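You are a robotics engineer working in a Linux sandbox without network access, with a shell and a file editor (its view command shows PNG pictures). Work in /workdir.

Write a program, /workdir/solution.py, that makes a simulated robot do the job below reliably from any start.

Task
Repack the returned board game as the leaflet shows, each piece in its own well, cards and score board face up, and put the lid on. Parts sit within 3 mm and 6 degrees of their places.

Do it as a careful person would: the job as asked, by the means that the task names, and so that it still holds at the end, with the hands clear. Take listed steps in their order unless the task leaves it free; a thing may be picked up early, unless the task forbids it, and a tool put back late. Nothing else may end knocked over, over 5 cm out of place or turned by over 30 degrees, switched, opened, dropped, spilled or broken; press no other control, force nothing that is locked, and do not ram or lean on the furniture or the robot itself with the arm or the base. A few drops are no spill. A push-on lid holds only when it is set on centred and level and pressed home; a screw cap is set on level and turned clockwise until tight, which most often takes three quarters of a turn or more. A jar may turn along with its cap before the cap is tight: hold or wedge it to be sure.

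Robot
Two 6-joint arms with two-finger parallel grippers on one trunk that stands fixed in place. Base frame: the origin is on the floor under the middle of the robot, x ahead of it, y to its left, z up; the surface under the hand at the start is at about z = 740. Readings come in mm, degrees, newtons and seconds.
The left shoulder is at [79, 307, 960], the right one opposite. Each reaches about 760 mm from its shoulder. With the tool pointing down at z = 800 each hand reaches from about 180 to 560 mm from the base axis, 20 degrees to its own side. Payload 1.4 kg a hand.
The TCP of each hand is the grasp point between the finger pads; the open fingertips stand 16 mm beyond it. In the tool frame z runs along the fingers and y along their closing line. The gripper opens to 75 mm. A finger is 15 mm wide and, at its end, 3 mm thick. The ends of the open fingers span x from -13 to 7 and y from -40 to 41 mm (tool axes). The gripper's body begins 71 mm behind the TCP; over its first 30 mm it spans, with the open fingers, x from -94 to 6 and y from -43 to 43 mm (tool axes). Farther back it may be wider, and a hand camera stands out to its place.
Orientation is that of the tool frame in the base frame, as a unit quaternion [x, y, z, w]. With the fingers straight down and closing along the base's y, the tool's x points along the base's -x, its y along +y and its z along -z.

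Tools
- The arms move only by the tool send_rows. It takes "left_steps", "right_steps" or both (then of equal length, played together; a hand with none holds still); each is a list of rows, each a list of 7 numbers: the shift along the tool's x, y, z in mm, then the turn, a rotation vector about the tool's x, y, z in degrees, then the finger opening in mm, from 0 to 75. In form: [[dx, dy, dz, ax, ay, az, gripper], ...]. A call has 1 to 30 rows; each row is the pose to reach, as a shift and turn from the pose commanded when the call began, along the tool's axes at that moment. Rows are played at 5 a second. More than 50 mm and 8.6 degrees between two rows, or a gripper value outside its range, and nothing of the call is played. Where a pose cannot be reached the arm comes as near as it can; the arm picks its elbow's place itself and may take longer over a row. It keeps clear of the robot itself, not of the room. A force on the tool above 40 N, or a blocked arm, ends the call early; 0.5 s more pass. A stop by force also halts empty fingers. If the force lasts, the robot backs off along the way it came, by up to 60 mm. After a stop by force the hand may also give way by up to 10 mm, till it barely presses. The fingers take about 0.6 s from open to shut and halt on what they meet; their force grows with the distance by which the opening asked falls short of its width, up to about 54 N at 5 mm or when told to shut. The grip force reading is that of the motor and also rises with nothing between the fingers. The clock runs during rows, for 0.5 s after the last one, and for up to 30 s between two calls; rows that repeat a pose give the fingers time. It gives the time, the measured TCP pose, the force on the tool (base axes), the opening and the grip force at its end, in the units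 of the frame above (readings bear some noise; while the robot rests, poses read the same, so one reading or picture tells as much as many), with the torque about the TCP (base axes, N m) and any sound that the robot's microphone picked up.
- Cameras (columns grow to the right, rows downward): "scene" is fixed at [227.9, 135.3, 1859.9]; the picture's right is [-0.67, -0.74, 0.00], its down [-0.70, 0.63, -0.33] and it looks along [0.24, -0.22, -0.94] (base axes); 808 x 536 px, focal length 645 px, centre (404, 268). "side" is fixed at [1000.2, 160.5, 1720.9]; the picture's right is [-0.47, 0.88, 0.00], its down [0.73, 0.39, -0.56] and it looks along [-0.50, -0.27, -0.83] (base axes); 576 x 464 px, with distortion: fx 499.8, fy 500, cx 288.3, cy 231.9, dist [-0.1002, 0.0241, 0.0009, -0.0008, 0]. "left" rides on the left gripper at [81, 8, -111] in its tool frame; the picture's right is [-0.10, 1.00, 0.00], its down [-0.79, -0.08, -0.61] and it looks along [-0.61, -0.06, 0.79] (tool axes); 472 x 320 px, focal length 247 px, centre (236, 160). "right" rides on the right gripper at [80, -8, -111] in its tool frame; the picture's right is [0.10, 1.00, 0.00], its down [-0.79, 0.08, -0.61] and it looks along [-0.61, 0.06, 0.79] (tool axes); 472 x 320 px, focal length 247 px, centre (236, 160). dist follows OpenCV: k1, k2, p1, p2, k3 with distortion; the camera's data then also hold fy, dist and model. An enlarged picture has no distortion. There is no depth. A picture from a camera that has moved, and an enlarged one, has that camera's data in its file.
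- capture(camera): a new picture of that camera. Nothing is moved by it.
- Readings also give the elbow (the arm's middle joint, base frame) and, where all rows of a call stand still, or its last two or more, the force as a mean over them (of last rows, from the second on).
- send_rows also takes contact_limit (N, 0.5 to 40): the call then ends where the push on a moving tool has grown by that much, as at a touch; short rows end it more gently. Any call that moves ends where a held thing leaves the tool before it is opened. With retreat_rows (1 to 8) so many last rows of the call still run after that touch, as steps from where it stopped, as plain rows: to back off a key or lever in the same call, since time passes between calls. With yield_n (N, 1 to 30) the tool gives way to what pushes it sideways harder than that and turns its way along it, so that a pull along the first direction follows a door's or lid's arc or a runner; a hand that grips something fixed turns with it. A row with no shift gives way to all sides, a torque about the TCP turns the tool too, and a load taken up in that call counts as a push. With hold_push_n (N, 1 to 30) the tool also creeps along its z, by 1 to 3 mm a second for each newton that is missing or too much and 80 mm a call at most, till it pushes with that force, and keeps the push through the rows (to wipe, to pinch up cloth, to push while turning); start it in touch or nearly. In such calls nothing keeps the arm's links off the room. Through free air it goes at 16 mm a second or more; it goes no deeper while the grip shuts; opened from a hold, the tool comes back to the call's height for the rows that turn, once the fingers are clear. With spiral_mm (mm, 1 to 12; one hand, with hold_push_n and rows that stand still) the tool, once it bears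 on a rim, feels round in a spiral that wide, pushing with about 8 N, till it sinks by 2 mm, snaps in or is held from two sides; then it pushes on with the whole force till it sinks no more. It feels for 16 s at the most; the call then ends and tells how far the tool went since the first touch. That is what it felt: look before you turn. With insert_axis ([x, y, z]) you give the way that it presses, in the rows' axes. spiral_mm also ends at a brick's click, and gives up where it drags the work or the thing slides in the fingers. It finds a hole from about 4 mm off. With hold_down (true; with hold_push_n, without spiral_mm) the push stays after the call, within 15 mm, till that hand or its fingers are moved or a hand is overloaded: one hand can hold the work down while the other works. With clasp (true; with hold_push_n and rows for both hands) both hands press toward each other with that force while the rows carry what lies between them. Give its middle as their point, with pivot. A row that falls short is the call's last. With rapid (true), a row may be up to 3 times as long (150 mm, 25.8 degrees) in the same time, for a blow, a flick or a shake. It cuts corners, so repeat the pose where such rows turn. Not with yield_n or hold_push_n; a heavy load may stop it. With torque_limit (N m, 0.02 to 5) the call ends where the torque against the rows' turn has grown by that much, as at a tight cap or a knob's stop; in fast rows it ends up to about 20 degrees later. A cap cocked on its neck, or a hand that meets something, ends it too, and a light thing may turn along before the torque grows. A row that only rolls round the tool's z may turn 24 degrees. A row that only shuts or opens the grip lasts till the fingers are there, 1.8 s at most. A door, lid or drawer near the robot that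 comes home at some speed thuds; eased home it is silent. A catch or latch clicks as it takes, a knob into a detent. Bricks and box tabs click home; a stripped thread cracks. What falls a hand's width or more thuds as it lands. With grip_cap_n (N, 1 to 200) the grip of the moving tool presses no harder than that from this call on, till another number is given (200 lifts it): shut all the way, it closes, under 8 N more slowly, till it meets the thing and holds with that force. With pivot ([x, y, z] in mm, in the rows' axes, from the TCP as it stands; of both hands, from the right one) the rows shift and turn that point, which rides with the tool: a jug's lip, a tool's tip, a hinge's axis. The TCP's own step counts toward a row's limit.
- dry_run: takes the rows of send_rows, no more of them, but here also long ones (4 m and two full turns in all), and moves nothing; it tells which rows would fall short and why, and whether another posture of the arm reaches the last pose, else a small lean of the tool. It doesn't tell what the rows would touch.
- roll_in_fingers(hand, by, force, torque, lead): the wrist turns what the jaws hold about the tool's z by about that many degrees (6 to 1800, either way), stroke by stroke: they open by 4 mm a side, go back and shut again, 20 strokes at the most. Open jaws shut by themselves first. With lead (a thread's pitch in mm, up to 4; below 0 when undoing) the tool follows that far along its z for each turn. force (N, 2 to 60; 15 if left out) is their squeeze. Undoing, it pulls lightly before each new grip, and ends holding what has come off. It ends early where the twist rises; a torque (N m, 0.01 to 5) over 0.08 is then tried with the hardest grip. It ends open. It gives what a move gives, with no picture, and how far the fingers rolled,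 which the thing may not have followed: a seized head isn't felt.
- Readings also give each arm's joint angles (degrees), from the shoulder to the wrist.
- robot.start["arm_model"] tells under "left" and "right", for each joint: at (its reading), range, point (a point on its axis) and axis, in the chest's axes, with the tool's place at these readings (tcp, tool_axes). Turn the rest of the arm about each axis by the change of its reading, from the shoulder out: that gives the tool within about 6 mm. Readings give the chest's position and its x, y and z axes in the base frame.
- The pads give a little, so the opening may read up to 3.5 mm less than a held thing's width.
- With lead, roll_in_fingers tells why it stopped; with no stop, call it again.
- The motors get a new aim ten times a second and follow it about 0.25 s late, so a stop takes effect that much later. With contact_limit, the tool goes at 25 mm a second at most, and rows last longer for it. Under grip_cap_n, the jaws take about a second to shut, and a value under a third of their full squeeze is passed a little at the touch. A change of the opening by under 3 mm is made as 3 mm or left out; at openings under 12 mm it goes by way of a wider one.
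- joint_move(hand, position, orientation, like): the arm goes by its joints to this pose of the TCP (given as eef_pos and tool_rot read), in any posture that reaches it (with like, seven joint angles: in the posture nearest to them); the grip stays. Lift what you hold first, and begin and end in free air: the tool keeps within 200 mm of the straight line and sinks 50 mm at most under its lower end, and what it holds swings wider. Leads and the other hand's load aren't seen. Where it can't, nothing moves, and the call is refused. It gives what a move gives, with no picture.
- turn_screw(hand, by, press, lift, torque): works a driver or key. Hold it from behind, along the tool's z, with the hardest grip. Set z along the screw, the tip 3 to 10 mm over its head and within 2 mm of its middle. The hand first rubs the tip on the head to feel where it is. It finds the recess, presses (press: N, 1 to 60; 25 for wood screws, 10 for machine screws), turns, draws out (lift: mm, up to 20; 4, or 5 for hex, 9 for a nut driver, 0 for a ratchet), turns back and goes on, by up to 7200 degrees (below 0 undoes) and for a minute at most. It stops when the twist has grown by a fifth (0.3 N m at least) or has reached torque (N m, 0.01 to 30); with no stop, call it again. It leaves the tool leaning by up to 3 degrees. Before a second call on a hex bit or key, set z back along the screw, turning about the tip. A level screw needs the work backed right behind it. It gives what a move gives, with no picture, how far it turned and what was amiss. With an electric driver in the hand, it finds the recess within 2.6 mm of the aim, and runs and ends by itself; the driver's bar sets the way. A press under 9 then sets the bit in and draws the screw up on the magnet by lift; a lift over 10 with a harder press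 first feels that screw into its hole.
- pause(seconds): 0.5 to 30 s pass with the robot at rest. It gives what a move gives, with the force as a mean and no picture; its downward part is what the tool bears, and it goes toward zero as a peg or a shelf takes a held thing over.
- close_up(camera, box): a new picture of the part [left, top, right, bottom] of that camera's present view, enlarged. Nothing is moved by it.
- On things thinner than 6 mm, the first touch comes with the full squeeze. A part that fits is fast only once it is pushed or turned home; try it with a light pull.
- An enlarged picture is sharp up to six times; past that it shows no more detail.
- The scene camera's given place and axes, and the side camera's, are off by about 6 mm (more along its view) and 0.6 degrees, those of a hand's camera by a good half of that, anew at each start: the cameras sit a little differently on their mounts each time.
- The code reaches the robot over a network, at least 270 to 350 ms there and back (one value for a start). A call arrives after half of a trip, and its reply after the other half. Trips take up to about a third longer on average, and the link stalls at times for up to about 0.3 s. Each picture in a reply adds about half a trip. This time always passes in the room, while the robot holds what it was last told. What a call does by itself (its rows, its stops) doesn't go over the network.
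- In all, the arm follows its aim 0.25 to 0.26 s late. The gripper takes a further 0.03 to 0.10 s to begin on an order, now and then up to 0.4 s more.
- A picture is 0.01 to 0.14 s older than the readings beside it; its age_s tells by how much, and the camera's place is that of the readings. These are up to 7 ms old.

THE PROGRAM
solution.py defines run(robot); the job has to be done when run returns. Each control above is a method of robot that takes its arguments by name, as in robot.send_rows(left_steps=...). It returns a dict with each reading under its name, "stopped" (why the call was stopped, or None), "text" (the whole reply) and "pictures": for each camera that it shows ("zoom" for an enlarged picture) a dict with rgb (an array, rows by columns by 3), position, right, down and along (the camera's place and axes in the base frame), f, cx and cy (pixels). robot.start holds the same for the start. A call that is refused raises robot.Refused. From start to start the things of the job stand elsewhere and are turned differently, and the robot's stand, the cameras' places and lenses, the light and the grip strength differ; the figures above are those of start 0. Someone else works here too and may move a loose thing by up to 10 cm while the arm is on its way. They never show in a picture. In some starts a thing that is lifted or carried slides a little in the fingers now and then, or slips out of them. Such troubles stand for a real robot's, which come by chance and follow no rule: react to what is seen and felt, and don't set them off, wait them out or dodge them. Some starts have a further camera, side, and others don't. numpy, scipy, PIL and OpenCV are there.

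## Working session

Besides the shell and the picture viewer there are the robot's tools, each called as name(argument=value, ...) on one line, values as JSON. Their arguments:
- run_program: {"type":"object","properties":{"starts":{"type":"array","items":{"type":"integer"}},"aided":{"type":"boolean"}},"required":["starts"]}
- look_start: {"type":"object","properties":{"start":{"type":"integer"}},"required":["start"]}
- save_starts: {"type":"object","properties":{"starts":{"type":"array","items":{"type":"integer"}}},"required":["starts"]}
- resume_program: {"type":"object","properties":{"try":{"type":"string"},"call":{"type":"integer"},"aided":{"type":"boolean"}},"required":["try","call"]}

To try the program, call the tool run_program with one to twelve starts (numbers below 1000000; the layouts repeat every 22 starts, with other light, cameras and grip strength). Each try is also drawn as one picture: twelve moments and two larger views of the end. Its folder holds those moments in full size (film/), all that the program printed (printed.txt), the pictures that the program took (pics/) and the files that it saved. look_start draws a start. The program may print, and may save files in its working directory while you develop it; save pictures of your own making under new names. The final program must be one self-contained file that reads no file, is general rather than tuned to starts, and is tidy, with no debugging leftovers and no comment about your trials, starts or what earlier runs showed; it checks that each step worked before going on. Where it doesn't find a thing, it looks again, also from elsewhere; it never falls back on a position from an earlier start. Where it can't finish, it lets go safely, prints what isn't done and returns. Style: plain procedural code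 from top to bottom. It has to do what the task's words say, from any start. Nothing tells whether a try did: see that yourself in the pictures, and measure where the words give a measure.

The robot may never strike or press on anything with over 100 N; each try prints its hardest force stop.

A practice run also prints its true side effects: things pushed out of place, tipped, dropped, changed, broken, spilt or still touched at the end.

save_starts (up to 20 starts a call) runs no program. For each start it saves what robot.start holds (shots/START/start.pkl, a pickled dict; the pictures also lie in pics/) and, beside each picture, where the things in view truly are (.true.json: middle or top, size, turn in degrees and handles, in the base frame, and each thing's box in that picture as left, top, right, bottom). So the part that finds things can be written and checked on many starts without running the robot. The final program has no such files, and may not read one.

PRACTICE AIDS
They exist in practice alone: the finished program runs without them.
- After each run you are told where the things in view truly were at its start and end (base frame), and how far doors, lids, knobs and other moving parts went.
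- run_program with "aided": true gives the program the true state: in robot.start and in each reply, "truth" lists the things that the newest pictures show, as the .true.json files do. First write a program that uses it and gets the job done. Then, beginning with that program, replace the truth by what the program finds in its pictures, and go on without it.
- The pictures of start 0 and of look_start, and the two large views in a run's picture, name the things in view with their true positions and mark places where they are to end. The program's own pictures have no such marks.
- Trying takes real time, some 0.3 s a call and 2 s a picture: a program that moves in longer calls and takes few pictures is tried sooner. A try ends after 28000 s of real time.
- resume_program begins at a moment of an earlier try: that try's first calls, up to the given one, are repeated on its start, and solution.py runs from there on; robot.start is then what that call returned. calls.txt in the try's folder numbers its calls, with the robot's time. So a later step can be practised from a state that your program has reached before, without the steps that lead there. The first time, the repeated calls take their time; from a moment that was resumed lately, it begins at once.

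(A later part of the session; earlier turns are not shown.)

View /workdir/v/a.png

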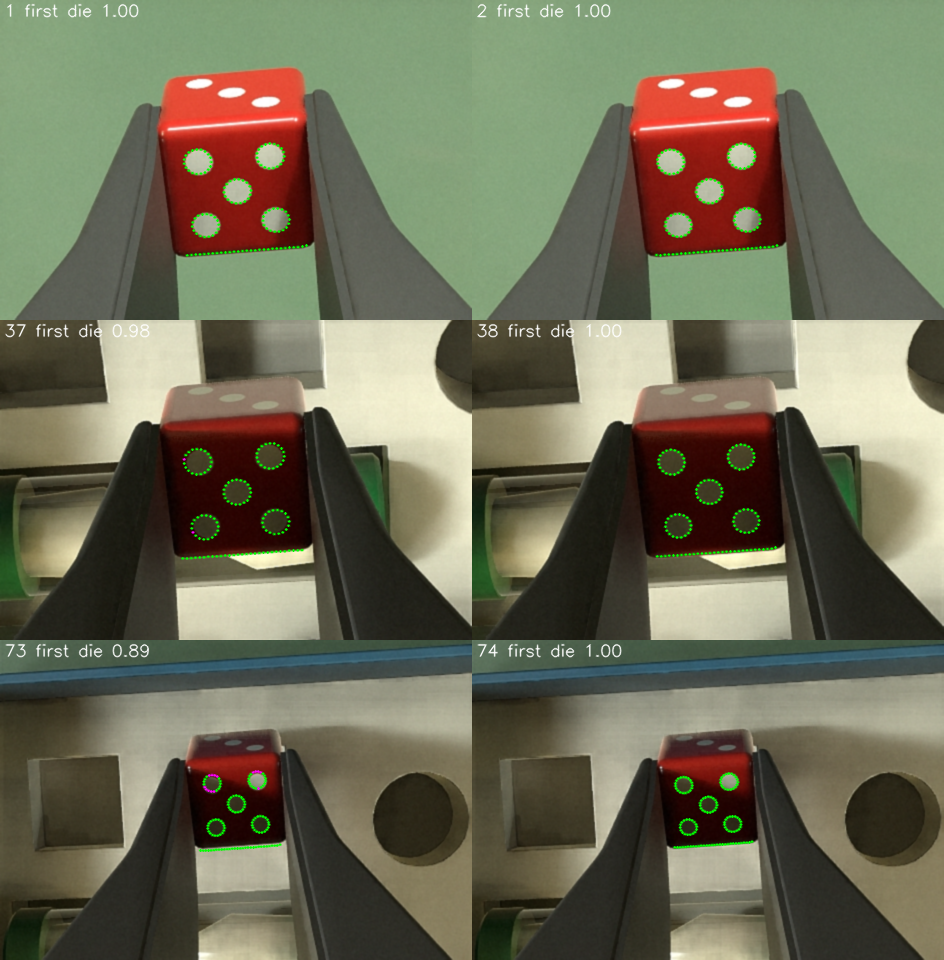

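```bash
cd /workdir && ls && wc -l src/*.py dev/*.py && cat src/p0*.py src/p1*.py src/p2*.py
```

```text
dev
pics
runs
shots
solution.py
src
start0
v
   103 src/p0_head.py
   107 src/p1_arm.py
   169 src/p2_things.py
   153 src/p3_belief.py
   332 src/p4_sight.py
   257 src/p5_motion.py
   318 src/p6_search.py
   150 src/p7_plan.py
   278 src/p8_pieces.py
   358 src/p9_box.py
    65 src/pz_run.py
    67 dev/base.py
    13 dev/build.py
    60 dev/dbg.py
    51 dev/exp_clasp.py
    30 dev/exp_fric.py
    41 dev/fake.py
    11 dev/fr.py
     7 dev/fr2.py
     7 dev/fr3.py
    30 dev/geo1.py
     6 dev/h18.py
     9 dev/jt.py
    24 dev/kin0.py
    18 dev/lay.py
    12 dev/mont.py
    25 dev/o1.py
    21 dev/o2.py
    25 dev/o3.py
    13 dev/o4.py
    14 dev/o5.py
    13 dev/o6.py
    14 dev/o7.py
    41 dev/o8.py
    15 dev/o9.py
    13 dev/plot.py
     4 dev/r1.py
    16 dev/r2.py
    11 dev/r3.py
    13 dev/r4.py
    17 dev/refit.py
     7 dev/rep.py
    13 dev/run_a.py
    13 dev/run_b.py
    13 dev/t1.py
    23 dev/t2.py
    47 dev/t3.py
     9 dev/t4.py
    25 dev/t5.py
    34 dev/t6.py
    10 dev/tab.py
    20 dev/truecam.py
   107 dev/vis0.py
  3252 total
"""Repack a board game as its leaflet shows and put the lid on.

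The program finds the things in the pictures, measures how far the arms and
cameras lie from their readings, pulls the box within reach of both hands, sets
each piece into its well under the eye of the hand camera, and lifts the lid on
between both hands. Every step is checked, and is done again if it went wrong.

Lengths are in mm and angles in radians. Poses are 4x4 matrices.
"""
from types import SimpleNamespace as Record

import cv2
import numpy as np
from numpy.linalg import inv, norm
from scipy.linalg import block_diag
from scipy.spatial.transform import Rotation

DEG = np.pi / 180
TABLE = 740.0
HANDS = {"left": 1, "right": -1}
X, Y, Z = 0, 1, 2


class Trouble(Exception):
    """A step did not work out: look again and start it afresh."""


class Slid(Trouble):
    """A piece has slid in the fingers: the step has to be planned anew."""


# ---------------------------------------------------------------- geometry

def shift(x=0.0, y=0.0, z=0.0):
    pose = np.eye(4)
    pose[:3, 3] = x, y, z
    return pose


def turn(axis, angle):
    """The pose, or stack of poses, that turns about an axis."""
    angle = np.asarray(angle, float)
    pose = np.tile(np.eye(4), angle.shape + (1, 1))
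    i, j = (axis + 1) % 3, (axis + 2) % 3
    pose[..., i, i] = pose[..., j, j] = np.cos(angle)
    pose[..., j, i] = np.sin(angle)
    pose[..., i, j] = -np.sin(angle)
    return pose


def on_table(x, y, yaw=0.0):
    return shift(x, y, TABLE) @ turn(Z, yaw)


def raised(pose, height):
    return shift(z=height) @ pose


def carry(pose, points):
    """Points of a frame, as seen from outside it."""
    return np.asarray(points, float) @ np.swapaxes(pose[..., :3, :3], -1, -2) + pose[..., None, :3, 3]


def as_step(pose):
    """A pose as six numbers: its shift and its rotation vector."""
    return np.r_[pose[:3, 3], Rotation.from_matrix(pose[:3, :3]).as_rotvec()]


def as_pose(step):
    pose = shift(*step[:3])
    pose[:3, :3] = Rotation.from_rotvec(step[3:]).as_matrix()
    return pose


def adjoint(pose):
    """Carries a small step from inside a frame to outside it."""
    axes = pose[:3, :3]
    return np.block([[axes, np.cross(pose[:3, 3], axes.T).T], [np.zeros((3, 3)), axes]])


def between(start, end, mm, degrees):
    """Poses on the straight way from start (left out) to end, in steps no longer than given."""
    step = as_step(inv(start) @ end)
    count = int(max(1, np.ceil(norm(step[:3]) / mm), np.ceil(norm(step[3:]) / (degrees * DEG))))
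    return [start @ as_pose(step * k / count) for k in range(1, count + 1)]


def yaw_of(pose):
    return np.arctan2(-pose[0, 1], pose[1, 1])


def wrapped(angle):
    return (angle + np.pi) % (2 * np.pi) - np.pi


def ramp(value, zero, one):
    return np.clip((value - zero) / (one - zero), 0, 1)


def around(count, span=2 * np.pi):
    return np.arange(count) * span / count


# ---------------------------------------------------------------- the arms

DOWN = np.diag([-1.0, 1, -1, 1])
UPPER_ARM, FOREARM, FOREARM_RISE, WRIST_LINK = 264.0, 245.0, 60.0, 74.0
WRIST_TO_TCP = np.array([-44.0, 0, -166.3])
JOINT_AXES = (Z, Y, Y, Y, X, Z)
JOINT_LOW = np.array([-148, -88, 22, -88, 2, -118]) * DEG
JOINT_HIGH = np.array([173, 118, 175, 88, 178, 118]) * DEG
EASY_MARGIN = np.array([20, 15, 30, 15, 20, 20])
PARKED = np.array([-80, -5, 100, 85, 90, 0]) * DEG
WAITING = np.array([-25, 15, 108, 57, 90, 0]) * DEG
LINK_MASSES = ((1, (0, 0, 132), 1.24), (2, (120, 0, 55), 0.85), (3, (0, 0, -50), 0.46),
               (4, (0, 0, -20), 0.35), (5, (-5, 0, -70), 0.65))

# A finger in slices across the tool's z: z, least x, and thickness.
FINGER = np.array([(16, -4.5, 2.9), (0, -18.5, 5.4), (-12, -25.6, 7.4), (-39, -60, 17), (-52, -94, 23), (-70, -94, 23)])
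FINGER_FRONT = 6.5
PAD = np.array([0.0, 0, 10])


def shoulder(hand):
    return np.array([60.0, 300 * HANDS[hand], 960])


def joint_signs(hand):
    return np.array([-HANDS[hand], 1, 1, 1, HANDS[hand], HANDS[hand]])


def link_poses(hand, joints):
    """The frames of the six joints and, last, of the tool."""
    angles = (joints - np.array([0, 0, 90, 90, 90, 0]) * DEG) * joint_signs(hand)
    links = (shoulder(hand), (20, 0, 0), (0, 0, UPPER_ARM), (FOREARM, 0, FOREARM_RISE), (0, 0, -WRIST_LINK), (0, 0, 0))
    poses = [np.eye(4)]
    for link, axis, angle in zip(links, JOINT_AXES, angles):
        poses.append(poses[-1] @ shift(*link) @ turn(axis, angle))
    return poses[1:] + [poses[-1] @ shift(*WRIST_TO_TCP) @ DOWN]


def tool_at(hand, joints):
    return link_poses(hand, joints)[-1]


def joints_for(hand, tool):
    """The joint angles for a tool pose or a stack of them; nan where the arm is too short."""
    flange = tool @ DOWN
    wrist = tool[..., :3, 3] - flange[..., :3, :3] @ WRIST_TO_TCP - shoulder(hand)
    bearing = np.arctan2(wrist[..., 1], wrist[..., 0])
    local = turn(Z, -bearing) @ flange
    pitch = np.arctan2(local[..., 0, 2], local[..., 2, 2])
    lean = np.arcsin(np.clip(-local[..., 1, 2], -1, 1))
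    roll = np.arctan2(local[..., 1, 0], local[..., 1, 1])
    out = np.hypot(wrist[..., 0], wrist[..., 1]) - 20 + WRIST_LINK * np.sin(pitch)
    up = wrist[..., 2] + WRIST_LINK * np.cos(pitch)
    forearm = np.hypot(FOREARM, FOREARM_RISE)
    cosine = (out ** 2 + up ** 2 - UPPER_ARM ** 2 - forearm ** 2) / (2 * UPPER_ARM * forearm)
    bend = np.arccos(np.where(np.abs(cosine) <= 1, cosine, np.nan))
    second = np.arctan2(out, up) - np.arctan2(forearm * np.sin(bend), UPPER_ARM + forearm * np.cos(bend))
    third = bend + np.arctan2(FOREARM_RISE, FOREARM)
    side = HANDS[hand]
    return np.stack([-side * bearing, second, third, pitch + np.pi - second - third,
                     np.pi / 2 + side * lean, side * roll], -1)


def stand_gap(hand, tools):
    """How far tool poses are from those that the robot refuses as too near its own stand."""
    points = carry(tools, [(80, 0, -111), (-44, 0, -166), (-44, 0, -95), (0, 0, 0), (-80, 0, -60)])
    shelf = norm(np.maximum(points[..., ::2] - (182, 869), 0), axis=-1)
    foot = np.hypot(norm(points[..., :2] - shoulder(hand)[:2], axis=-1), np.maximum(points[..., 2] - 988, 0)) - 76
    return (np.minimum(shelf, foot) - (2, 11, 56, 9, 4)).min(-1)


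def weight_torques(hand, joints):
    """What the arm's own weight puts on each joint, in N m."""
    poses = link_poses(hand, joints)
    torques = np.zeros(6)
    for link, point, mass in LINK_MASSES:
        middle = carry(poses[link], [point])[0]
        for j in range(link + 1):
            lever, axis = (middle - poses[j][:3, 3]) / 1000, poses[j][:3, JOINT_AXES[j]]
            torques[j] += 9.81 * mass * (axis[1] * lever[0] - axis[0] * lever[1])
    return torques * joint_signs(hand)


def finger_piece(slices, side, opening):
    return np.array([(x, side * (opening / 2 + y), z)
                     for z, back, thick in slices for x in (back, FINGER_FRONT) for y in (0, thick)])


def hand_pieces(opening):
    """The hand as convex pieces, the two fingertips first."""
    fingers = [finger_piece(slices, side, opening) for slices in (FINGER[:3], FINGER[2:]) for side in (1, -1)]
    return fingers + [shift(-46, 0, -90)[:3, 3] + block(108, 124, 44)]


def hand_points(opening):
    """Balls that cover the hand where it could touch something: rows of x, y, z and radius."""
    heights = np.r_[16:-20:-3.0, -20:-53:-6.0]
    back, thick = (np.interp(-heights, -FINGER[:, 0], FINGER[:, k]) for k in (1, 2))
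    balls = [(x, side * (opening / 2 + y), z, 0) for z, b, t in zip(heights, back, thick)
             for side in (1, -1) for x in (b, FINGER_FRONT) for y in (0, t)]
    balls += [(x, side * (opening / 2 + y), z, 0) for side in (1, -1)
              for x, y, z in ((1, 1, 16), (-76, 0, -46), (-76, 20, -46), (-94, 0, -52), (-94, 23, -52))]
    balls += [(x, y, -80, 10) for x in (-88, -58, -30, 0) for y in (-52, -26, 0, 26, 52)]
    balls += [(80, 0, -113, 16), (50, 0, -122, 12), (20, 0, -130, 12), (-44, 0, -130, 50), (-44, 0, -185, 45)]
    return np.array(balls)


# ---------------------------------------------------------------- the game

BOX_X, BOX_Y, BOX_TOP, WALL = 110.0, 75.0, 48.0, 2.0
INSERT_TOP, FENCE_TOP, WELL_GAP = 22.0, 45.0, 1.2
LID_SIZE = np.array([226.0, 156, 32])
EVERY_WAY, LYING, UPSIDE_DOWN = turn(Z, around(24)), turn(Y, 90 * DEG), turn(Y, 180 * DEG)
PIP_SPOTS = np.array([(4.32 * i, 4.32 * j, 9) for i in (-1, 0, 1) for j in (-1, 0, 1)])


def block(x, y, z, rounding=0.0):
    """The corner points of a block about the origin."""
    corners = np.array([(i, j, k) for i in (-1, 1) for j in (-1, 1) for k in (-1, 1)])
    if not rounding:
        return corners * (x / 2, y / 2, z / 2)
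    ways = np.array([(i, j, k) for i in range(3) for j in range(3) for k in range(3)][1:], float)
    ways = np.unique(np.round(ways / norm(ways, axis=1)[:, None], 3), axis=0)
    return (corners[:, None] * (np.array([x, y, z]) / 2 - rounding + rounding * ways)).reshape(-1, 3)


def lathe(profile):
    """The points of a round body, from pairs of radius and height."""
    angles = around(40)
    return np.vstack([np.c_[r * np.cos(angles), r * np.sin(angles), np.full(40, z)] for r, z in profile])


def new_thing(name, size, parts, **more):
    """Parts are convex and make the outline; marks are flat colours, and lines printed frames, on top of them.

    Rests are the ways in which the thing lies on a table, turns the ways in which it looks the same.
    A grip is the tool's pose in the thing's frame with the width between the pads.
    """
    size = np.array(size, float)
    thing = Record(name=name, size=size, parts=parts, marks=[], lines=[], solids=[(np.zeros(3), size / 2)],
                   rests=[shift(z=size[2] / 2)], turns=np.eye(4)[None], grips=[], seat=None, rim=INSERT_TOP,
                   die=False, found=False, holder=None, packed=False, tries=0)
    thing.__dict__.update(more)
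    thing.round = len(thing.turns) >= len(EVERY_WAY)
    return thing


def grips(height, widths, tilts=(-20, -10, 0, 10, 20, 32, 42, 49, 54.5, 58.5)):
    """Grips with the pads at a height, for each pair of yaw and width and each tilt."""
    return [(shift(z=height) @ turn(Z, yaw * DEG) @ turn(Y, -tilt * DEG) @ DOWN @ shift(*-PAD), width)
            for yaw, width in widths for tilt in tilts]


def lying_grips(height, width, tilts):
    """Grips on a round thing that lies on its side, with the pads just above its axis."""
    return [(shift(-2.7) @ pose, width) for pose, width in grips(height, [(0, width)], tilts)]


def new_cards(colour, x):
    return new_thing(colour + " cards", (66, 45, 18), [(block(66, 45, 18, 0.8), colour)], seat=shift(x, 32, 23),
                     lines=[(block(60.2, 39.2, 3.6, 1.8) * (1, 1, 0) + (0, 0, 9), "white")],
                     turns=turn(Z, around(2)), grips=grips(5, [(0, 45), (90, 66)]))


def new_tub():
    parts = [(lathe([(18, 5.6), (18, 11.8), (16.8, 13)]), "yellow"), (lathe([(17, -13), (17.8, -12), (17.8, 5.6)]), "grey")]
    from_below = [(UPSIDE_DOWN @ pose, width) for pose, width in grips(7, [(0, 36)], (0, 30, 55))]
    return new_thing("tub", (36, 36, 26), parts, seat=shift(78, 32, 19), turns=EVERY_WAY,
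                     rests=[shift(z=13), raised(LYING, 18), raised(UPSIDE_DOWN, 13)],
                     grips=grips(9.5, [(0, 36)]) + lying_grips(2, 36, (66, 90, 114, 135)) + from_below)


def new_timer():
    caps = [(lathe([(11, 28 * s), (11, 34.3 * s), (10.3, 35 * s)]), "mint") for s in (1, -1)]
    sideways = lying_grips(0, 21, (70, 80, 90, 100, 110, 122, 134, 144))
    return new_thing("timer", (22, 22, 70), caps + [(lathe([(10, -28), (10, 28)]), None)],
                     rests=[shift(z=35), raised(LYING, 11)], seat=shift(62, -17, 21) @ LYING,
                     turns=np.concatenate([EVERY_WAY, EVERY_WAY @ UPSIDE_DOWN]),
                     grips=grips(0, [(0, 21)], (54, 58)) + grips(20, [(0, 21)]) + sideways)


def pips(spots):
    return [(lathe([(1.62, 0)]) + spot, "white") for spot in spots]


def new_die(name, x):
    return new_thing(name, (18, 18, 18), [(block(18, 18, 18, 1.7), "red")], seat=shift(x, -50, 22),
                     turns=turn(Z, around(4)), grips=grips(5, [(0, 18)]),
                     marks=pips(PIP_SPOTS[::2]), die=True)


def new_pawn(colour, x):
    head = [(7 * np.sin(a), 8.6 - 7.4 * np.cos(a)) for a in np.linspace(0.3, np.pi, 12)]
    profiles = [[(8.8, -16), (9, -12), (8.4, -10.5), (6.4, -7)], [(6.4, -7), (5.1, -3)], [(5.1, -3), (4.4, 4)], head]
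    from_below = [(UPSIDE_DOWN @ pose, width) for pose, width in grips(13, [(0, 18)], (-15, 0, 20, 42, 55))]
    return new_thing(colour + " pawn", (18, 18, 32), [(lathe(p), colour) for p in profiles], seat=shift(x, -43, 21),
                     rests=[shift(z=16), raised(turn(Y, 96 * DEG), 7.6)], turns=EVERY_WAY,
                     grips=grips(9, [(0, 14)]) + lying_grips(8.6, 14, (67, 80, 96, 112, 128, 144)) + from_below)


def new_board():
    stripes = [(block(188, 8, 0) + (0, y, 6), colour)
               for y, colour in ((15, "red"), (5, "yellow"), (-5, "green"), (-15, "blue"))]
    return new_thing("score board", (200, 50, 12), [(block(200, 50, 12, 0.8), "tan")], marks=stripes,
                     seat=shift(0, 32, 38), rim=FENCE_TOP, grips=grips(3.5, [(0, 50), (180, 50)]))


def new_lid():
    marks = [(block(226, 84, 0) + (0, 36, 16), "tan"), (block(226, 72, 0) + (0, -42, 16), "teal")]
    return new_thing("lid", LID_SIZE, [(block(*LID_SIZE), "teal"), (block(226, 156, 0) + (0, 0, 16), "tan")], marks=marks,
                     seat=shift(z=BOX_TOP + WALL - LID_SIZE[2] / 2), rim=BOX_TOP)


def new_box():
    """The box's frame lies in the middle of its floor, y towards the wells of the cards."""
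    solids = [((0, 0, INSERT_TOP / 2), (BOX_X - WALL, BOX_Y - WALL, INSERT_TOP / 2))]
    for s in (1, -1):
        solids += [((s * (BOX_X - 1), 0, BOX_TOP / 2), (1, BOX_Y, BOX_TOP / 2)),
                   ((0, s * (BOX_Y - 1), BOX_TOP / 2), (BOX_X, 1, BOX_TOP / 2)),
                   ((s * 104, 32, 34), (3, 31, 12)),
                   ((s * 98, 3.8, 34), (8, 2.6, 12)), ((s * 98, 60.2, 34), (8, 2.6, 12))]
    shell = block(2 * BOX_X, 2 * BOX_Y, BOX_TOP) + (0, 0, BOX_TOP / 2)
    walls = [(x, s * (BOX_Y - 1), 0) for s in (1, -1) for x in (-60, 0, 60)] + [(s * (BOX_X - 1), -35, 90) for s in (1, -1)]
    pinches = [(shift(x, y) @ pose, width) for x, y, yaw in walls
               for pose, width in grips(38, [(yaw, WALL), (yaw + 180, WALL)], (-15, 0, 15, 30, 45))]
    return new_thing("box", (2 * BOX_X, 2 * BOX_Y, BOX_TOP), [(shell, "teal")], rests=[np.eye(4)], grips=pinches,
                     solids=[(np.array(middle, float), np.array(half, float)) for middle, half in solids])


def new_pieces():
    """What goes into the box, in the leaflet's order."""
    pawns = [new_pawn(colour, x) for colour, x in (("green", -85), ("red", -54), ("blue", -23), ("yellow", 8))]
    return [new_cards("orange", -64), new_cards("purple", 14), new_tub(), new_timer(),
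            new_die("first die", 46), new_die("second die", 82), *pawns, new_board()]


def nearest_turn(thing, pose, like):
    """Of the poses in which a thing looks just as it does at one, that which is turned most like another."""
    poses = pose @ thing.turns
    return poses[np.argmax((poses[:, :3, :3] * like[:3, :3]).sum((1, 2)))]


def extent(thing, pose):
    """The least and the greatest coordinates of a thing at a pose."""
    points = carry(pose, np.vstack([points for points, _ in thing.parts]))
    return points.min(0), points.max(0)


def rectangle_edge(x, y, z, half_x, half_y):
    """Points round a level rectangle, each with its outward direction."""
    rows = []
    for out, along, depth, length in (((1, 0), (0, 1), half_x, half_y), ((0, 1), (1, 0), half_y, half_x)):
        places = np.linspace(3 - length, length - 3, int(length / 2) + 1)
        rows += [(x + s * depth * out[0] + t * along[0], y + s * depth * out[1] + t * along[1], z,
                  s * out[0], s * out[1], 0) for s in (1, -1) for t in places]
    return np.array(rows)


def box_edges(pieces):
    """Edge points of the box, and their kinds: 0 a well's rim, 1 the wall's foot inside,
    2 and 3 the wall's top inside and outside, 4 the wall's foot outside."""
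    wells = []
    for piece in pieces[:-1]:
        low, high = extent(piece, piece.seat)
        (x, y, _), (half_x, half_y, _) = (low + high) / 2, (high - low) / 2 + WELL_GAP
        if piece.round and piece.seat[2, 2] > 0.5:
            angles = around(int(2 * half_x) + 4)
            out = np.c_[np.cos(angles), np.sin(angles), 0 * angles]
            wells.append(np.c_[out * half_x + (x, y, INSERT_TOP), out])
        else:
            wells.append(rectangle_edge(x, y, INSERT_TOP, half_x, half_y))
    groups = [np.vstack(wells)] + [rectangle_edge(0, 0, z, BOX_X - inset, BOX_Y - inset)
                                   for z, inset in ((INSERT_TOP, WALL), (BOX_TOP, WALL), (BOX_TOP, 0), (0, 0))]
    return np.vstack(groups), np.concatenate([np.full(len(group), k) for k, group in enumerate(groups)])
```

```bash
cd /workdir && cat src/p3*.py src/p4*.py
```

```text
# ---------------------------------------------------------------- what is known
# One Kalman filter holds the errors of the arms and the cameras and the poses of the things.

OFFSET_SPREAD = np.array([1, 1, 1, 3, 3, 3]) * DEG
SAG = np.array([0, 0.07, 0.07, 0.7, 0.7, 0.3]) * DEG
LASH = np.array([0.15, 0.06, 0.03, 0.05, 0.09, 0.05]) * DEG
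PLAY_SPREAD = np.array([0.11, 0.08, 0.08, 0.13, 0.13, 0.13]) * DEG


def spread(mm, degrees):
    return np.r_[np.broadcast_to(mm, 3), np.broadcast_to(degrees, 3) * DEG]


def flat_spread(mm, degrees):
    """The doubt about a thing that lies on the table."""
    return spread((mm, mm, 0.2), (0.1, 0.1, degrees))


def add_unknown(w, name, value, doubt):
    w.value[name], w.index[name] = value, slice(len(w.cov), len(w.cov) + 6)
    w.cov = block_diag(w.cov, np.diag(doubt ** 2))


def picture_pose(picture):
    pose = shift(*picture["position"])
    axes = np.stack([picture["right"], picture["down"], picture["along"]], 1)
    pose[:3, :3] = Rotation.from_matrix(axes).as_matrix()
    return pose


def read_pose(reply, hand):
    pose = shift(*reply[hand + "_eef_pos"])
    pose[:3, :3] = Rotation.from_quat(reply[hand + "_tool_rot"]).as_matrix()
    return pose


def new_world(robot):
    w = Record(robot=robot, value={}, index={}, cov=np.zeros((0, 0)), arms={}, tints={}, box=new_box(),
               lid=new_lid(), pieces=new_pieces(), leaflet=None, overview=None, work_yaw=None,
               calibrated=False, clasped=False)
    w.things = [w.box, w.lid] + w.pieces
    w.box.edges, w.box.kinds = box_edges(w.pieces)
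    w.box.marks = [(block(2 * (BOX_X - WALL), 2 * (BOX_Y - WALL), 0) + (0, 0, INSERT_TOP), "grey")]
    pictures = robot.start["pictures"]
    for hand in HANDS:
        pose = read_pose(robot.start, hand)
        mount = inv(pose) @ picture_pose(pictures[hand])
        w.arms[hand] = Record(command=pose, joints=joints_for(hand, pose), mount=mount, opening=75.0,
                              width=robot.start[hand + "_gripper_width"], lead=np.zeros(6), extra=np.zeros(6),
                              parked=False)
        add_unknown(w, hand + " offset", np.zeros(6), OFFSET_SPREAD)
        add_unknown(w, hand + " sag", SAG.copy(), 0.6 * SAG + 1e-6)
        add_unknown(w, hand + " lash", LASH.copy(), np.full(6, 0.06 * DEG))
        add_unknown(w, hand + " base", shift(*shoulder(hand)), spread(4, 0.5))
        add_unknown(w, hand + " play", np.zeros(6), PLAY_SPREAD)
        add_unknown(w, hand + " bend", np.zeros(6), np.zeros(6))
        add_unknown(w, hand, mount, spread(4, 0.4))
    add_unknown(w, "scene", picture_pose(pictures["scene"]), spread((5, 5, 8), 0.6))
    for thing in w.things:
        add_unknown(w, thing.name, np.eye(4), np.ones(6))
    w.first_cov = w.cov.copy()
    return w


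def note_joints(w, hand, joints):
    """Takes in a new reading; the more a joint has turned, the less is known of its play."""
    arm, at = w.arms[hand], w.index[hand + " play"]
    keep = 0.97 * np.exp(-np.abs(joints - arm.joints) / (0.8 * DEG))
    arm.lead = np.clip(arm.lead + (joints - arm.joints) / (0.2 * DEG), -1, 1)
    arm.joints = joints
    w.value[hand + " play"] *= keep
    w.cov[at] *= keep[:, None]
    w.cov[:, at] *= keep
    w.cov[at, at] += np.diag((1 - keep ** 2) * PLAY_SPREAD ** 2)


def joint_error(w, hand, joints):
    return w.value[hand + " offset"] + w.value[hand + " sag"] * weight_torques(hand, joints)


def tool_belief(w, hand):
    """The tool's true pose, and how it changes with the unknowns."""
    read, lead = w.arms[hand].joints, w.arms[hand].lead
    loose = w.value[hand + " play"] + w.value[hand + " bend"] - w.value[hand + " lash"] * lead
    poses = link_poses(hand, read + joint_error(w, hand, read) + loose)
    by_joint = np.stack([adjoint(inv(poses[-1]) @ pose)[:, 3 + axis] for pose, axis in zip(poses, JOINT_AXES)], 1)
    by_joint *= joint_signs(hand)
    slope = np.zeros((6, len(w.cov)))
    for name in (" offset", " play", " bend"):
        slope[:, w.index[hand + name]] = by_joint
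    slope[:, w.index[hand + " sag"]] = by_joint * weight_torques(hand, read)
    slope[:, w.index[hand + " lash"]] = -by_joint * lead
    from_base = shift(*-shoulder(hand)) @ poses[-1]
    slope[:, w.index[hand + " base"]] = adjoint(inv(from_base))
    return w.value[hand + " base"] @ from_base, slope


def belief(w, name, holder):
    """The pose of a camera or thing, which may ride on a hand, and how it changes with the unknowns."""
    base, slope = tool_belief(w, holder) if holder else (np.eye(4), np.zeros((6, len(w.cov))))
    if name is None:
        return base, slope
    slope = adjoint(inv(w.value[name])) @ slope
    slope[:, w.index[name]] += np.eye(6)
    return base @ w.value[name], slope


def tool_pose(w, hand):
    return tool_belief(w, hand)[0]


def camera_belief(w, camera):
    return belief(w, camera, camera if camera in HANDS else None)


def pose_of(w, thing):
    return belief(w, thing.name, thing.holder)[0] if thing.holder else w.value[thing.name]


def loosen(w, thing, doubt):
    """Adds doubt about a thing's pose, along the axes of its holder or else of the base."""
    axes, at = w.value[thing.name][:3, :3], w.index[thing.name]
    inward = block_diag(axes.T, axes.T)
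    inward[5] *= 0.01 if thing.round else 1
    w.cov[at, at] += inward @ np.diag(doubt ** 2) @ inward.T


def forget(w, name, doubt=np.zeros(6)):
    at = w.index[name]
    w.cov[at] = w.cov[:, at] = 0
    w.cov[at, at] = np.diag(doubt ** 2)


def suppose(w, thing, pose, doubt, holder=None):
    """Forgets what was known of a thing and takes it to be at a pose."""
    forget(w, thing.name)
    w.value[thing.name] = inv(tool_pose(w, holder)) @ pose if holder else pose.copy()
    thing.found, thing.holder = True, holder
    loosen(w, thing, doubt)


def learn(w, slope, prior, step, information):
    """Takes in a fitted step of a relative pose, with the information that the picture gave on it."""
    weight = inv(prior)
    gain = w.cov @ slope.T
    change = gain @ weight @ step
    w.cov -= gain @ (weight - weight @ inv(information + weight) @ weight) @ gain.T
    w.cov = (w.cov + w.cov.T) / 2
    for name, at in w.index.items():
        value = w.value[name]
        w.value[name] = value + change[at] if value.ndim == 1 else value @ as_pose(change[at])


# ---------------------------------------------------------------- pictures

# Hue and its tolerance in degrees, and the saturations between which a colour comes to count.
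COLOURS = {"red": (-10, 22, 0.2, 0.4), "orange": (-58, 16, 0.15, 0.35), "yellow": (-85, 13, 0.3, 0.55),
           "tan": (-68, 24, 0.1, 0.22), "green": (-147, 22, 0.4, 0.56), "teal": (160, 26, 0.15, 0.3),
           "blue": (136, 24, 0.2, 0.4), "purple": (61, 32, 0.07, 0.2)}
MAT_TINT, MAT_FROM_WHITE = np.array([-0.15, -0.29]), np.array([-0.21, -0.16])
# How red, green and blue change outwards across each kind of edge of the box.
BOX_CUES = np.array([[0.5, 0.5, 0], [-0.8, 0, 0.3], [-0.8, 0, 0.3], [0.7, 0.3, -0.6], [0.7, 0.3, -0.8]])


def chroma(rgb):
    logs = np.log(rgb + 8)
    return logs[..., ::2] - logs[..., 1:2]


def likeness(view, rgb, colour):
    """How much each pixel looks like a colour, from 0 to 1."""
    from_mat = chroma(rgb) - view.tint
    tone = from_mat + MAT_FROM_WHITE
    saturation, level = norm(tone, axis=-1), rgb[..., 1] / view.level
    if colour == "mat":
        return ramp(norm(from_mat, axis=-1), 0.2, 0.11)
    if colour == "mint":
        pale = ramp(norm(tone - 1.4 * MAT_FROM_WHITE, axis=-1), 0.26, 0.18) * ramp(level, 1.1, 1.22)
        return np.maximum(pale, likeness(view, rgb, "green"))
    if colour == "white":
        return ramp(saturation, 0.24, 0.16) * ramp(level, 1.05, 1.3)
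    if colour == "grey":
        return ramp(saturation, 0.22, 0.14) * ramp(level, 0.2, 0.35)
    if colour == "dark":
        return ramp(saturation, 0.4, 0.25) * ramp(level, 0.75, 0.55) * ramp(norm(from_mat, axis=-1), 0.08, 0.16)
    hue, tolerance, faint, clear = COLOURS[colour]
    off = np.abs(wrapped(np.arctan2(tone[..., 1], tone[..., 0]) - hue * DEG)) / DEG
    return ramp(saturation, faint, clear) * ramp(off, 1.4 * tolerance, 0.8 * tolerance)


def new_view(w, camera, picture):
    rgb = cv2.GaussianBlur(np.asarray(picture["rgb"], np.float32), (0, 0), 0.7)
    view = Record(camera=camera, rgb=rgb, f=picture["f"], centre=np.array([picture["cx"], picture["cy"]]),
                  size=np.array(rgb.shape[1::-1]), joints=None)
    if camera in HANDS:
        joints = joints_for(camera, picture_pose(picture) @ inv(w.arms[camera].mount))
        view.joints = joints if np.isfinite(joints).all() else w.arms[camera].joints
        note_joints(w, camera, view.joints)
    sample = rgb[::4, ::4]
    tones = chroma(sample)
    mat = (norm(tones - MAT_TINT, axis=-1) < 0.17) & (sample[..., 1] > 50)
    if mat.mean() > 0.15:
        w.tints[camera] = np.median(tones[mat], 0), np.median(sample[mat, 1])
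    view.tint, view.level = w.tints.get(camera, (MAT_TINT, 125.0))
    return view


def take_view(w, camera):
    return new_view(w, camera, w.robot.capture(camera=camera)["pictures"][camera])


def project(view, points):
    """Pixels of points given in the camera's frame."""
    return view.centre + view.f * points[..., :2] / np.maximum(points[..., 2:], 5)


def take_close_view(w, camera, points, margin):
    """An enlarged picture of the points and a margin in mm around them."""
    first = w.robot.start["pictures"][camera]
    size = np.array(first["rgb"].shape[1::-1])
    local = carry(inv(camera_belief(w, camera)[0]), points)
    pixels = project(Record(f=first["f"], centre=np.array([first["cx"], first["cy"]])), local)
    low, high = np.clip(pixels.min(0), 0, size), np.clip(pixels.max(0), 0, size)
    share = max(1 / 6, ((high - low + 2 * margin * first["f"] / max(local[:, 2].mean(), 50)) / size).max())
    if share > 0.85:
        return take_view(w, camera)
    corner = np.clip((low + high - share * size) / 2, 0, size * (1 - share))
    reply = w.robot.close_up(camera=camera, box=np.r_[corner, corner + share * size].tolist())
    return new_view(w, camera, reply["pictures"]["zoom"])


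def view_of(w, camera, thing, margin=8.0):
    return take_close_view(w, camera, carry(pose_of(w, thing), np.vstack([p for p, _ in thing.parts])), margin)


def sample(view, pixels):
    flat = (pixels.reshape(len(pixels), -1, 2) - 0.5).astype(np.float32)
    rgb = cv2.remap(view.rgb, flat, None, cv2.INTER_LINEAR, borderMode=cv2.BORDER_REPLICATE)
    return rgb.reshape(pixels.shape[:-1] + (3,))


def hull(pixels):
    """The indices of the corners of a convex outline, and the outward normals of its sides."""
    order = cv2.convexHull(pixels.astype(np.float32), returnPoints=False).ravel()
    sides = np.roll(pixels[order], -1, 0) - pixels[order]
    return order, sides[:, ::-1] * (1, -1) / (norm(sides, axis=1)[:, None] + 1e-9)


def outside(pixels, outline):
    """How far pixels lie outside the convex outline of other pixels; below 0 inside it."""
    order, normals = hull(outline)
    return (pixels @ normals.T - (outline[order] * normals).sum(1)).max(-1)


def hand_outlines(w, view):
    """The outlines of the hands that may hide something in a picture."""
    to_camera = inv(camera_belief(w, view.camera)[0])
    outlines = []
    for hand, arm in w.arms.items():
        if hand == view.camera or not (arm.parked or view.camera in HANDS):
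            pieces = hand_pieces(arm.width)
            if hand != view.camera:
                pieces += [block(130, 110, 170) + (-44, 0, -190), block(100, 40, 40) + (50, 0, -118)]
            outlines += [project(view, carry(to_camera @ tool_pose(w, hand), piece)) for piece in pieces]
    return outlines


def in_sight(view, pixels, outlines, margin):
    free = ((pixels > margin) & (pixels < view.size - margin)).all(-1)
    for outline in outlines:
        free &= outside(pixels, outline) > margin
    return free


def solids_of(w, things):
    """The blocks that make up things, as pairs of a pose and half sizes."""
    return [(pose @ shift(*middle), half) for thing in things if thing.found
            for pose in [pose_of(w, thing)] for middle, half in thing.solids]


def blocked(points, eye, solids):
    """Which points are hidden from an eye by solids."""
    hidden = np.zeros(len(points), bool)
    for pose, half in solids:
        local = carry(inv(pose), np.vstack([points, eye]))
        ray = local[-1] - local[:-1] + 1e-9
        a, b = (0.2 - half - local[:-1]) / ray, (half - 0.2 - local[:-1]) / ray
        enter, leave = np.minimum(a, b).max(1), np.maximum(a, b).min(1)
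        hidden |= (leave > np.maximum(enter, 0)) & (enter < 1)
    return hidden


# ---------------------------------------------------------------- matching coloured shapes

def match(w, view, thing, poses, reach, facing=False, from_above=False, ground="mat"):
    """Slides a thing's coloured shape over a picture, level or facing the camera, by up to reach.

    The poses share one place. Gives the best few pairs of a score from 0 to 1 and a pose.
    """
    camera = camera_belief(w, view.camera)[0]
    plane = shift(*poses[0][:3, 3])
    if facing:
        plane[:3, :3] = camera[:3, :3]
    else:
        plane[2, 3] = extent(thing, poses[0])[1][2] - thing.size.min() / 5
    eye = np.array([0, 0, 1e5]) if from_above else (inv(plane) @ camera)[:3, 3]
    cell = np.sqrt(thing.size[:2].prod()) / (9 if from_above else 24)
    cell = min(cell, 6.0 if from_above else 2.5)
    marks = [(points, colour) for points, colour in thing.marks if np.ptp(points[:, 0]) > 3 * cell]
    shapes = []
    for pose in poses:
        parts = sorted(thing.parts, key=lambda part: -norm(carry(pose, part[0]).mean(0) - camera[:3, 3]))
        local = [(carry(inv(plane) @ pose, points), colour) for points, colour in parts + marks]
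        shapes.append([((eye + (p - eye) * eye[2] / (eye[2] - p[:, 2:]))[:, :2] / cell, colour) for p, colour in local])
    gap, ring = (1.5, 3.5) if from_above else (1, 5)
    half = int(min(max(np.abs(p).max() for shape in shapes for p, _ in shape), 120) + ring + 1)
    moves = (np.broadcast_to(reach, 2) / cell).astype(int) + 1
    grid = np.meshgrid(*[np.arange(-half - m, half + m + 1) * cell for m in moves], [0.0])
    points = carry(inv(camera) @ plane, np.stack(grid, -1)[:, :, 0])
    pixels = project(view, points)
    seen = in_sight(view, pixels, hand_outlines(w, view), 1) & (points[..., 2] > 20)
    if from_above:
        rgb = sample(view, pixels)
        view = Record(tint=view.tint, level=cv2.medianBlur(rgb[..., 1].astype(np.uint8), 41) + 1.0)
    else:
        blur = 0.4 * cell * view.f / norm(eye)
        rgb = sample(Record(rgb=cv2.GaussianBlur(view.rgb, (0, 0), blur)), pixels)
    colours = sorted({colour for _, colour in thing.parts + marks if colour})
    glare = 0.5 * likeness(view, rgb, "white")
    layers = [likeness(view, rgb, colour) for colour in colours]
    backdrop = (1 - np.max(layers, 0)) * (likeness(view, rgb, "mat") if ground == "mat" else 1)
    layers = [np.maximum(layer, glare) for layer in layers]

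    def total(layer, mask):
        return cv2.matchTemplate((layer * seen).astype(np.float32), mask.astype(np.float32), cv2.TM_CCORR)

    scores = []
    for shape in shapes:
        labels = np.zeros((2 * half + 1, 2 * half + 1), np.uint8)
        for outline, colour in shape:
            corners = cv2.convexHull(np.round((outline + half) * 16).astype(np.int32))
            if colour:
                cv2.fillConvexPoly(labels, corners, 1 + colours.index(colour), shift=4)
            else:
                labels[(cv2.fillConvexPoly(labels * 0, corners, 1, shift=4) > 0) & (labels == 0)] = 255
        body = (labels > 0) & (labels < 255)
        distance = cv2.distanceTransform((labels == 0).astype(np.uint8), cv2.DIST_L2, 3)
        rim = (distance > gap) & (distance <= ring)
        inner = sum(total(layer, labels == 1 + k) for k, layer in enumerate(layers))
        scores.append(inner / np.maximum(total(1, body), 0.4 * body.sum())
                      * total(backdrop, rim) / np.maximum(total(1, rim), 0.3 * rim.sum()))
    best, which = np.max(scores, 0), np.argmax(scores, 0)
    matches = []
    for _ in range(4):
        row, column = np.unravel_index(best.argmax(), best.shape)
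        move = plane[:3, :2] @ (np.array([column, row]) - moves) * cell
        matches.append((float(best[row, column]), shift(*move) @ poses[which[row, column]]))
        cv2.circle(best, (int(column), int(row)), int(thing.size[:2].min() / cell), 0, -1)
    return matches


# ---------------------------------------------------------------- fitting edges

def outline_points(view, thing, pose):
    """Points on a thing's outline in its own frame, their outward normals in the picture, and their parts."""
    outlines = [project(view, carry(pose, points)) for points, _ in thing.parts + thing.lines]
    sharp = view.f / norm(pose[:3, 3]) > 2
    spacing = max(2.0, 0.06 * np.sqrt(thing.size[:2].prod()) * view.f / max(norm(pose[:3, 3]), 120) / 2)
    found = []
    for k, ((points, colour), outline) in enumerate(zip(thing.parts + thing.lines * int(sharp), outlines)):
        if colour is None:
            continue
        order, normals = hull(outline)
        ahead = np.roll(order, -1)
        ends = np.r_[0, np.cumsum(norm(outline[ahead] - outline[order], axis=1))]
        places = np.interp(np.linspace(0, ends[-1], int(np.clip(ends[-1] / spacing, 8, 500)), endpoint=False) + 0.5,
                           ends, np.arange(len(ends)))
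        side = np.minimum(places.astype(int), len(order) - 1)
        samples = points[order[side]] + (places - side)[:, None] * (points[ahead[side]] - points[order[side]])
        pixels, keep = project(view, carry(pose, samples)), np.ones(len(samples), bool)
        if thing.die and len(thing.lines) > 3 and sharp:
            keep &= samples[:, 2] > 6
        for j, (other, other_colour) in enumerate(thing.parts):
            nearer = norm(carry(pose, other).mean(0)) < norm(carry(pose, points).mean(0))
            if j != k < len(thing.parts) and (nearer or other_colour == colour):
                keep &= outside(pixels, outlines[j]) > -0.3
        found.append((samples[keep], normals[side[keep]], np.full(keep.sum(), k)))
    return [np.concatenate(column) for column in zip(*found)]


def box_points(view, box, pose):
    """The same for the edges of the box that stand out from where it is seen, with their kinds."""
    eye, points, out, kinds = inv(pose)[:3, 3], box.edges[:, :3], box.edges[:, 3:], box.kinds
    facing = ((eye - points) * out).sum(1) > 0
    keep = np.where((kinds == 1) | (kinds == 3), ~facing, facing | (kinds == 0))
    behind = points + (points - eye) * ((BOX_TOP - INSERT_TOP) / max(eye[2] - BOX_TOP, 1))
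    keep &= (kinds != 2) | (np.abs(behind[:, :2]) < (BOX_X - 4, BOX_Y - 4)).all(1)
    keep &= ~blocked(points, eye, [(shift(*middle), half) for middle, half in box.solids])
    points, out = points[keep], out[keep]
    pixels = project(view, carry(pose, points))
    along = project(view, carry(pose, points + 0.5 * np.cross((0, 0, 1), out))) - pixels
    normals = along[:, ::-1] * (1, -1) / (norm(along, axis=1)[:, None] + 1e-9)
    normals *= np.sign(((project(view, carry(pose, points + 0.5 * out)) - pixels) * normals).sum(1))[:, None]
    return points, normals, kinds[keep]


def edge_offsets(view, thing, pixels, normals, kinds, reach):
    """How far along its normal each point's edge lies, and how clear that edge is, from 0 to 1."""
    places = np.arange(-reach - 3, reach + 3.01, 0.5)
    line = pixels[:, None] + places[:, None] * normals[:, None]
    across = (normals[:, ::-1] * (1, -1))[:, None]
    profile = sum(sample(view, line + k * across) for k in (-1, 0, 1)) / 3
    inner, outer = profile[:, 4:-8] + 12, profile[:, 8:-4] + 12
    change, places = 2 * (outer - inner) / (outer + inner), places[6:-6]
    if thing.name == "box":
        strength = (change * BOX_CUES[kinds][:, None]).sum(-1)
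    else:
        own, printed = np.zeros(profile.shape[:2]), kinds >= len(thing.parts)
        for k in np.unique(kinds[~printed]):
            own[kinds == k] = likeness(view, profile[kinds == k], thing.parts[k][1])
        for colour in {colour for _, colour in thing.marks} | ({"white"} if thing.name else set()):
            own = np.maximum(own, 0.6 * likeness(view, profile, colour))
        gate = np.clip(own[:, :-12] - own[:, 12:], 0, 1)
        strength = norm(change - 0.6 * change.mean(-1, keepdims=True), axis=-1) * (0.2 + 0.8 * gate)
        within, beyond = inner.min(-1), outer.min(-1)
        strength[printed] = (2 * (within - beyond) / (within + beyond) * ramp(within / inner.max(-1), 0.35, 0.6))[printed]
    rows = np.arange(len(pixels))
    rank = np.minimum(strength, 0.3 + 0.2 * strength) * np.exp(-0.5 * (places / reach) ** 2)
    at = np.clip(rank.argmax(1), 1, len(places) - 2)
    clear = ramp(strength[rows, at], 0.04, 0.18)
    slope = ((outer - inner) * (change / (outer + inner))[rows, at][:, None]).sum(-1)
    for _ in range(4):
        at = np.clip(at - 1 + np.argmax([slope[rows, at + k] for k in (-1, 0, 1)], 0), 1, len(places) - 2)
    before, peak, after = (slope[rows, at + k] for k in (-1, 0, 1))
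    return places[at] + 0.5 * np.clip(0.5 * (before - after) / np.minimum(before - 2 * peak + after, -1e-9), -1, 1), clear


def fit(w, view, thing, start=None, reach=2.5, need=0.45, surprise=np.inf):
    """Fits a thing's edges to a picture, looking up to reach mm aside, and gives the share that fits.

    The filter learns from it if that share is as large as needed. A fit that lies more spreads
    from what was expected than the surprise allows counts as none.
    """
    camera, by_camera = camera_belief(w, view.camera)
    world, by_thing = belief(w, thing.name, thing.holder)
    expected = inv(camera) @ world
    slope = by_thing - adjoint(inv(expected)) @ by_camera
    prior = slope @ w.cov @ slope.T + np.diag(spread(0.08, 0.05) ** 2)
    pose = expected if start is None else inv(camera) @ start
    scale = view.f / max(norm(pose[:3, 3]), 120)
    outlines = hand_outlines(w, view) if thing.name else []
    solids = solids_of(w, [other for other in w.things if other is not thing and thing.name])
    tolerance, stride = max(1.0, 0.3 * scale), max(1.0, scale / 4)
    for pixels_aside in np.geomspace(max(reach * scale, 4), max(0.6 * scale, 2.5), 5):
        points, normals, kinds = (box_points if thing.name == "box" else outline_points)(view, thing, pose)
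        local = carry(pose, points)
        pixels = project(view, local)
        keep = in_sight(view, pixels, outlines, max(3, scale)) & (local[:, 2] > 20)
        keep &= ~blocked(carry(camera, local), camera[:3, 3], solids)
        if keep.sum() < 12:
            return 0.0
        points, normals, pixels, kinds = points[keep], normals[keep], pixels[keep], kinds[keep]
        offsets, clear = edge_offsets(view, thing, pixels, normals * stride, kinds, pixels_aside / stride)
        targets, bias = (pixels * normals).sum(1) + offsets * stride, 0
        for _ in range(3):
            local = carry(pose, points)
            errors = targets - (project(view, local) * normals).sum(1)
            pull = np.c_[normals, -(normals * local[:, :2]).sum(1) / local[:, 2]] * view.f / local[:, 2:] @ pose[:3, :3]
            rows = np.c_[pull, np.cross(points, pull)]
            weights = clear / (1 + (4 * (errors - bias) / pixels_aside) ** 2) * min(1, 40 / len(points)) / (0.4 * tolerance) ** 2
            # Glare and blur shift all edges of one kind alike, so such a shift says little about the pose.
            members = (kinds[:, None] == np.arange(kinds.max() + 1)) * weights[:, None]
            means = (members / (members.sum(0) + (0.4 * tolerance) ** -2)).T
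            bias, telling = (means @ errors)[kinds], (rows - (means @ rows)[kinds]).T * weights
            information, away = telling @ rows, as_step(inv(expected) @ pose)
            pose = pose @ as_pose(np.linalg.solve(information + inv(prior), telling @ errors - inv(prior) @ away))
    errors -= bias
    step = as_step(inv(expected) @ pose)
    share = np.mean((np.abs(errors) < tolerance) & (clear > 0.3)) * (step @ inv(prior) @ step < surprise ** 2)
    dbg_fit(w, view, thing, locals())  #DBG
    if share >= need:
        learn(w, slope, prior, step, information)
    return share
```

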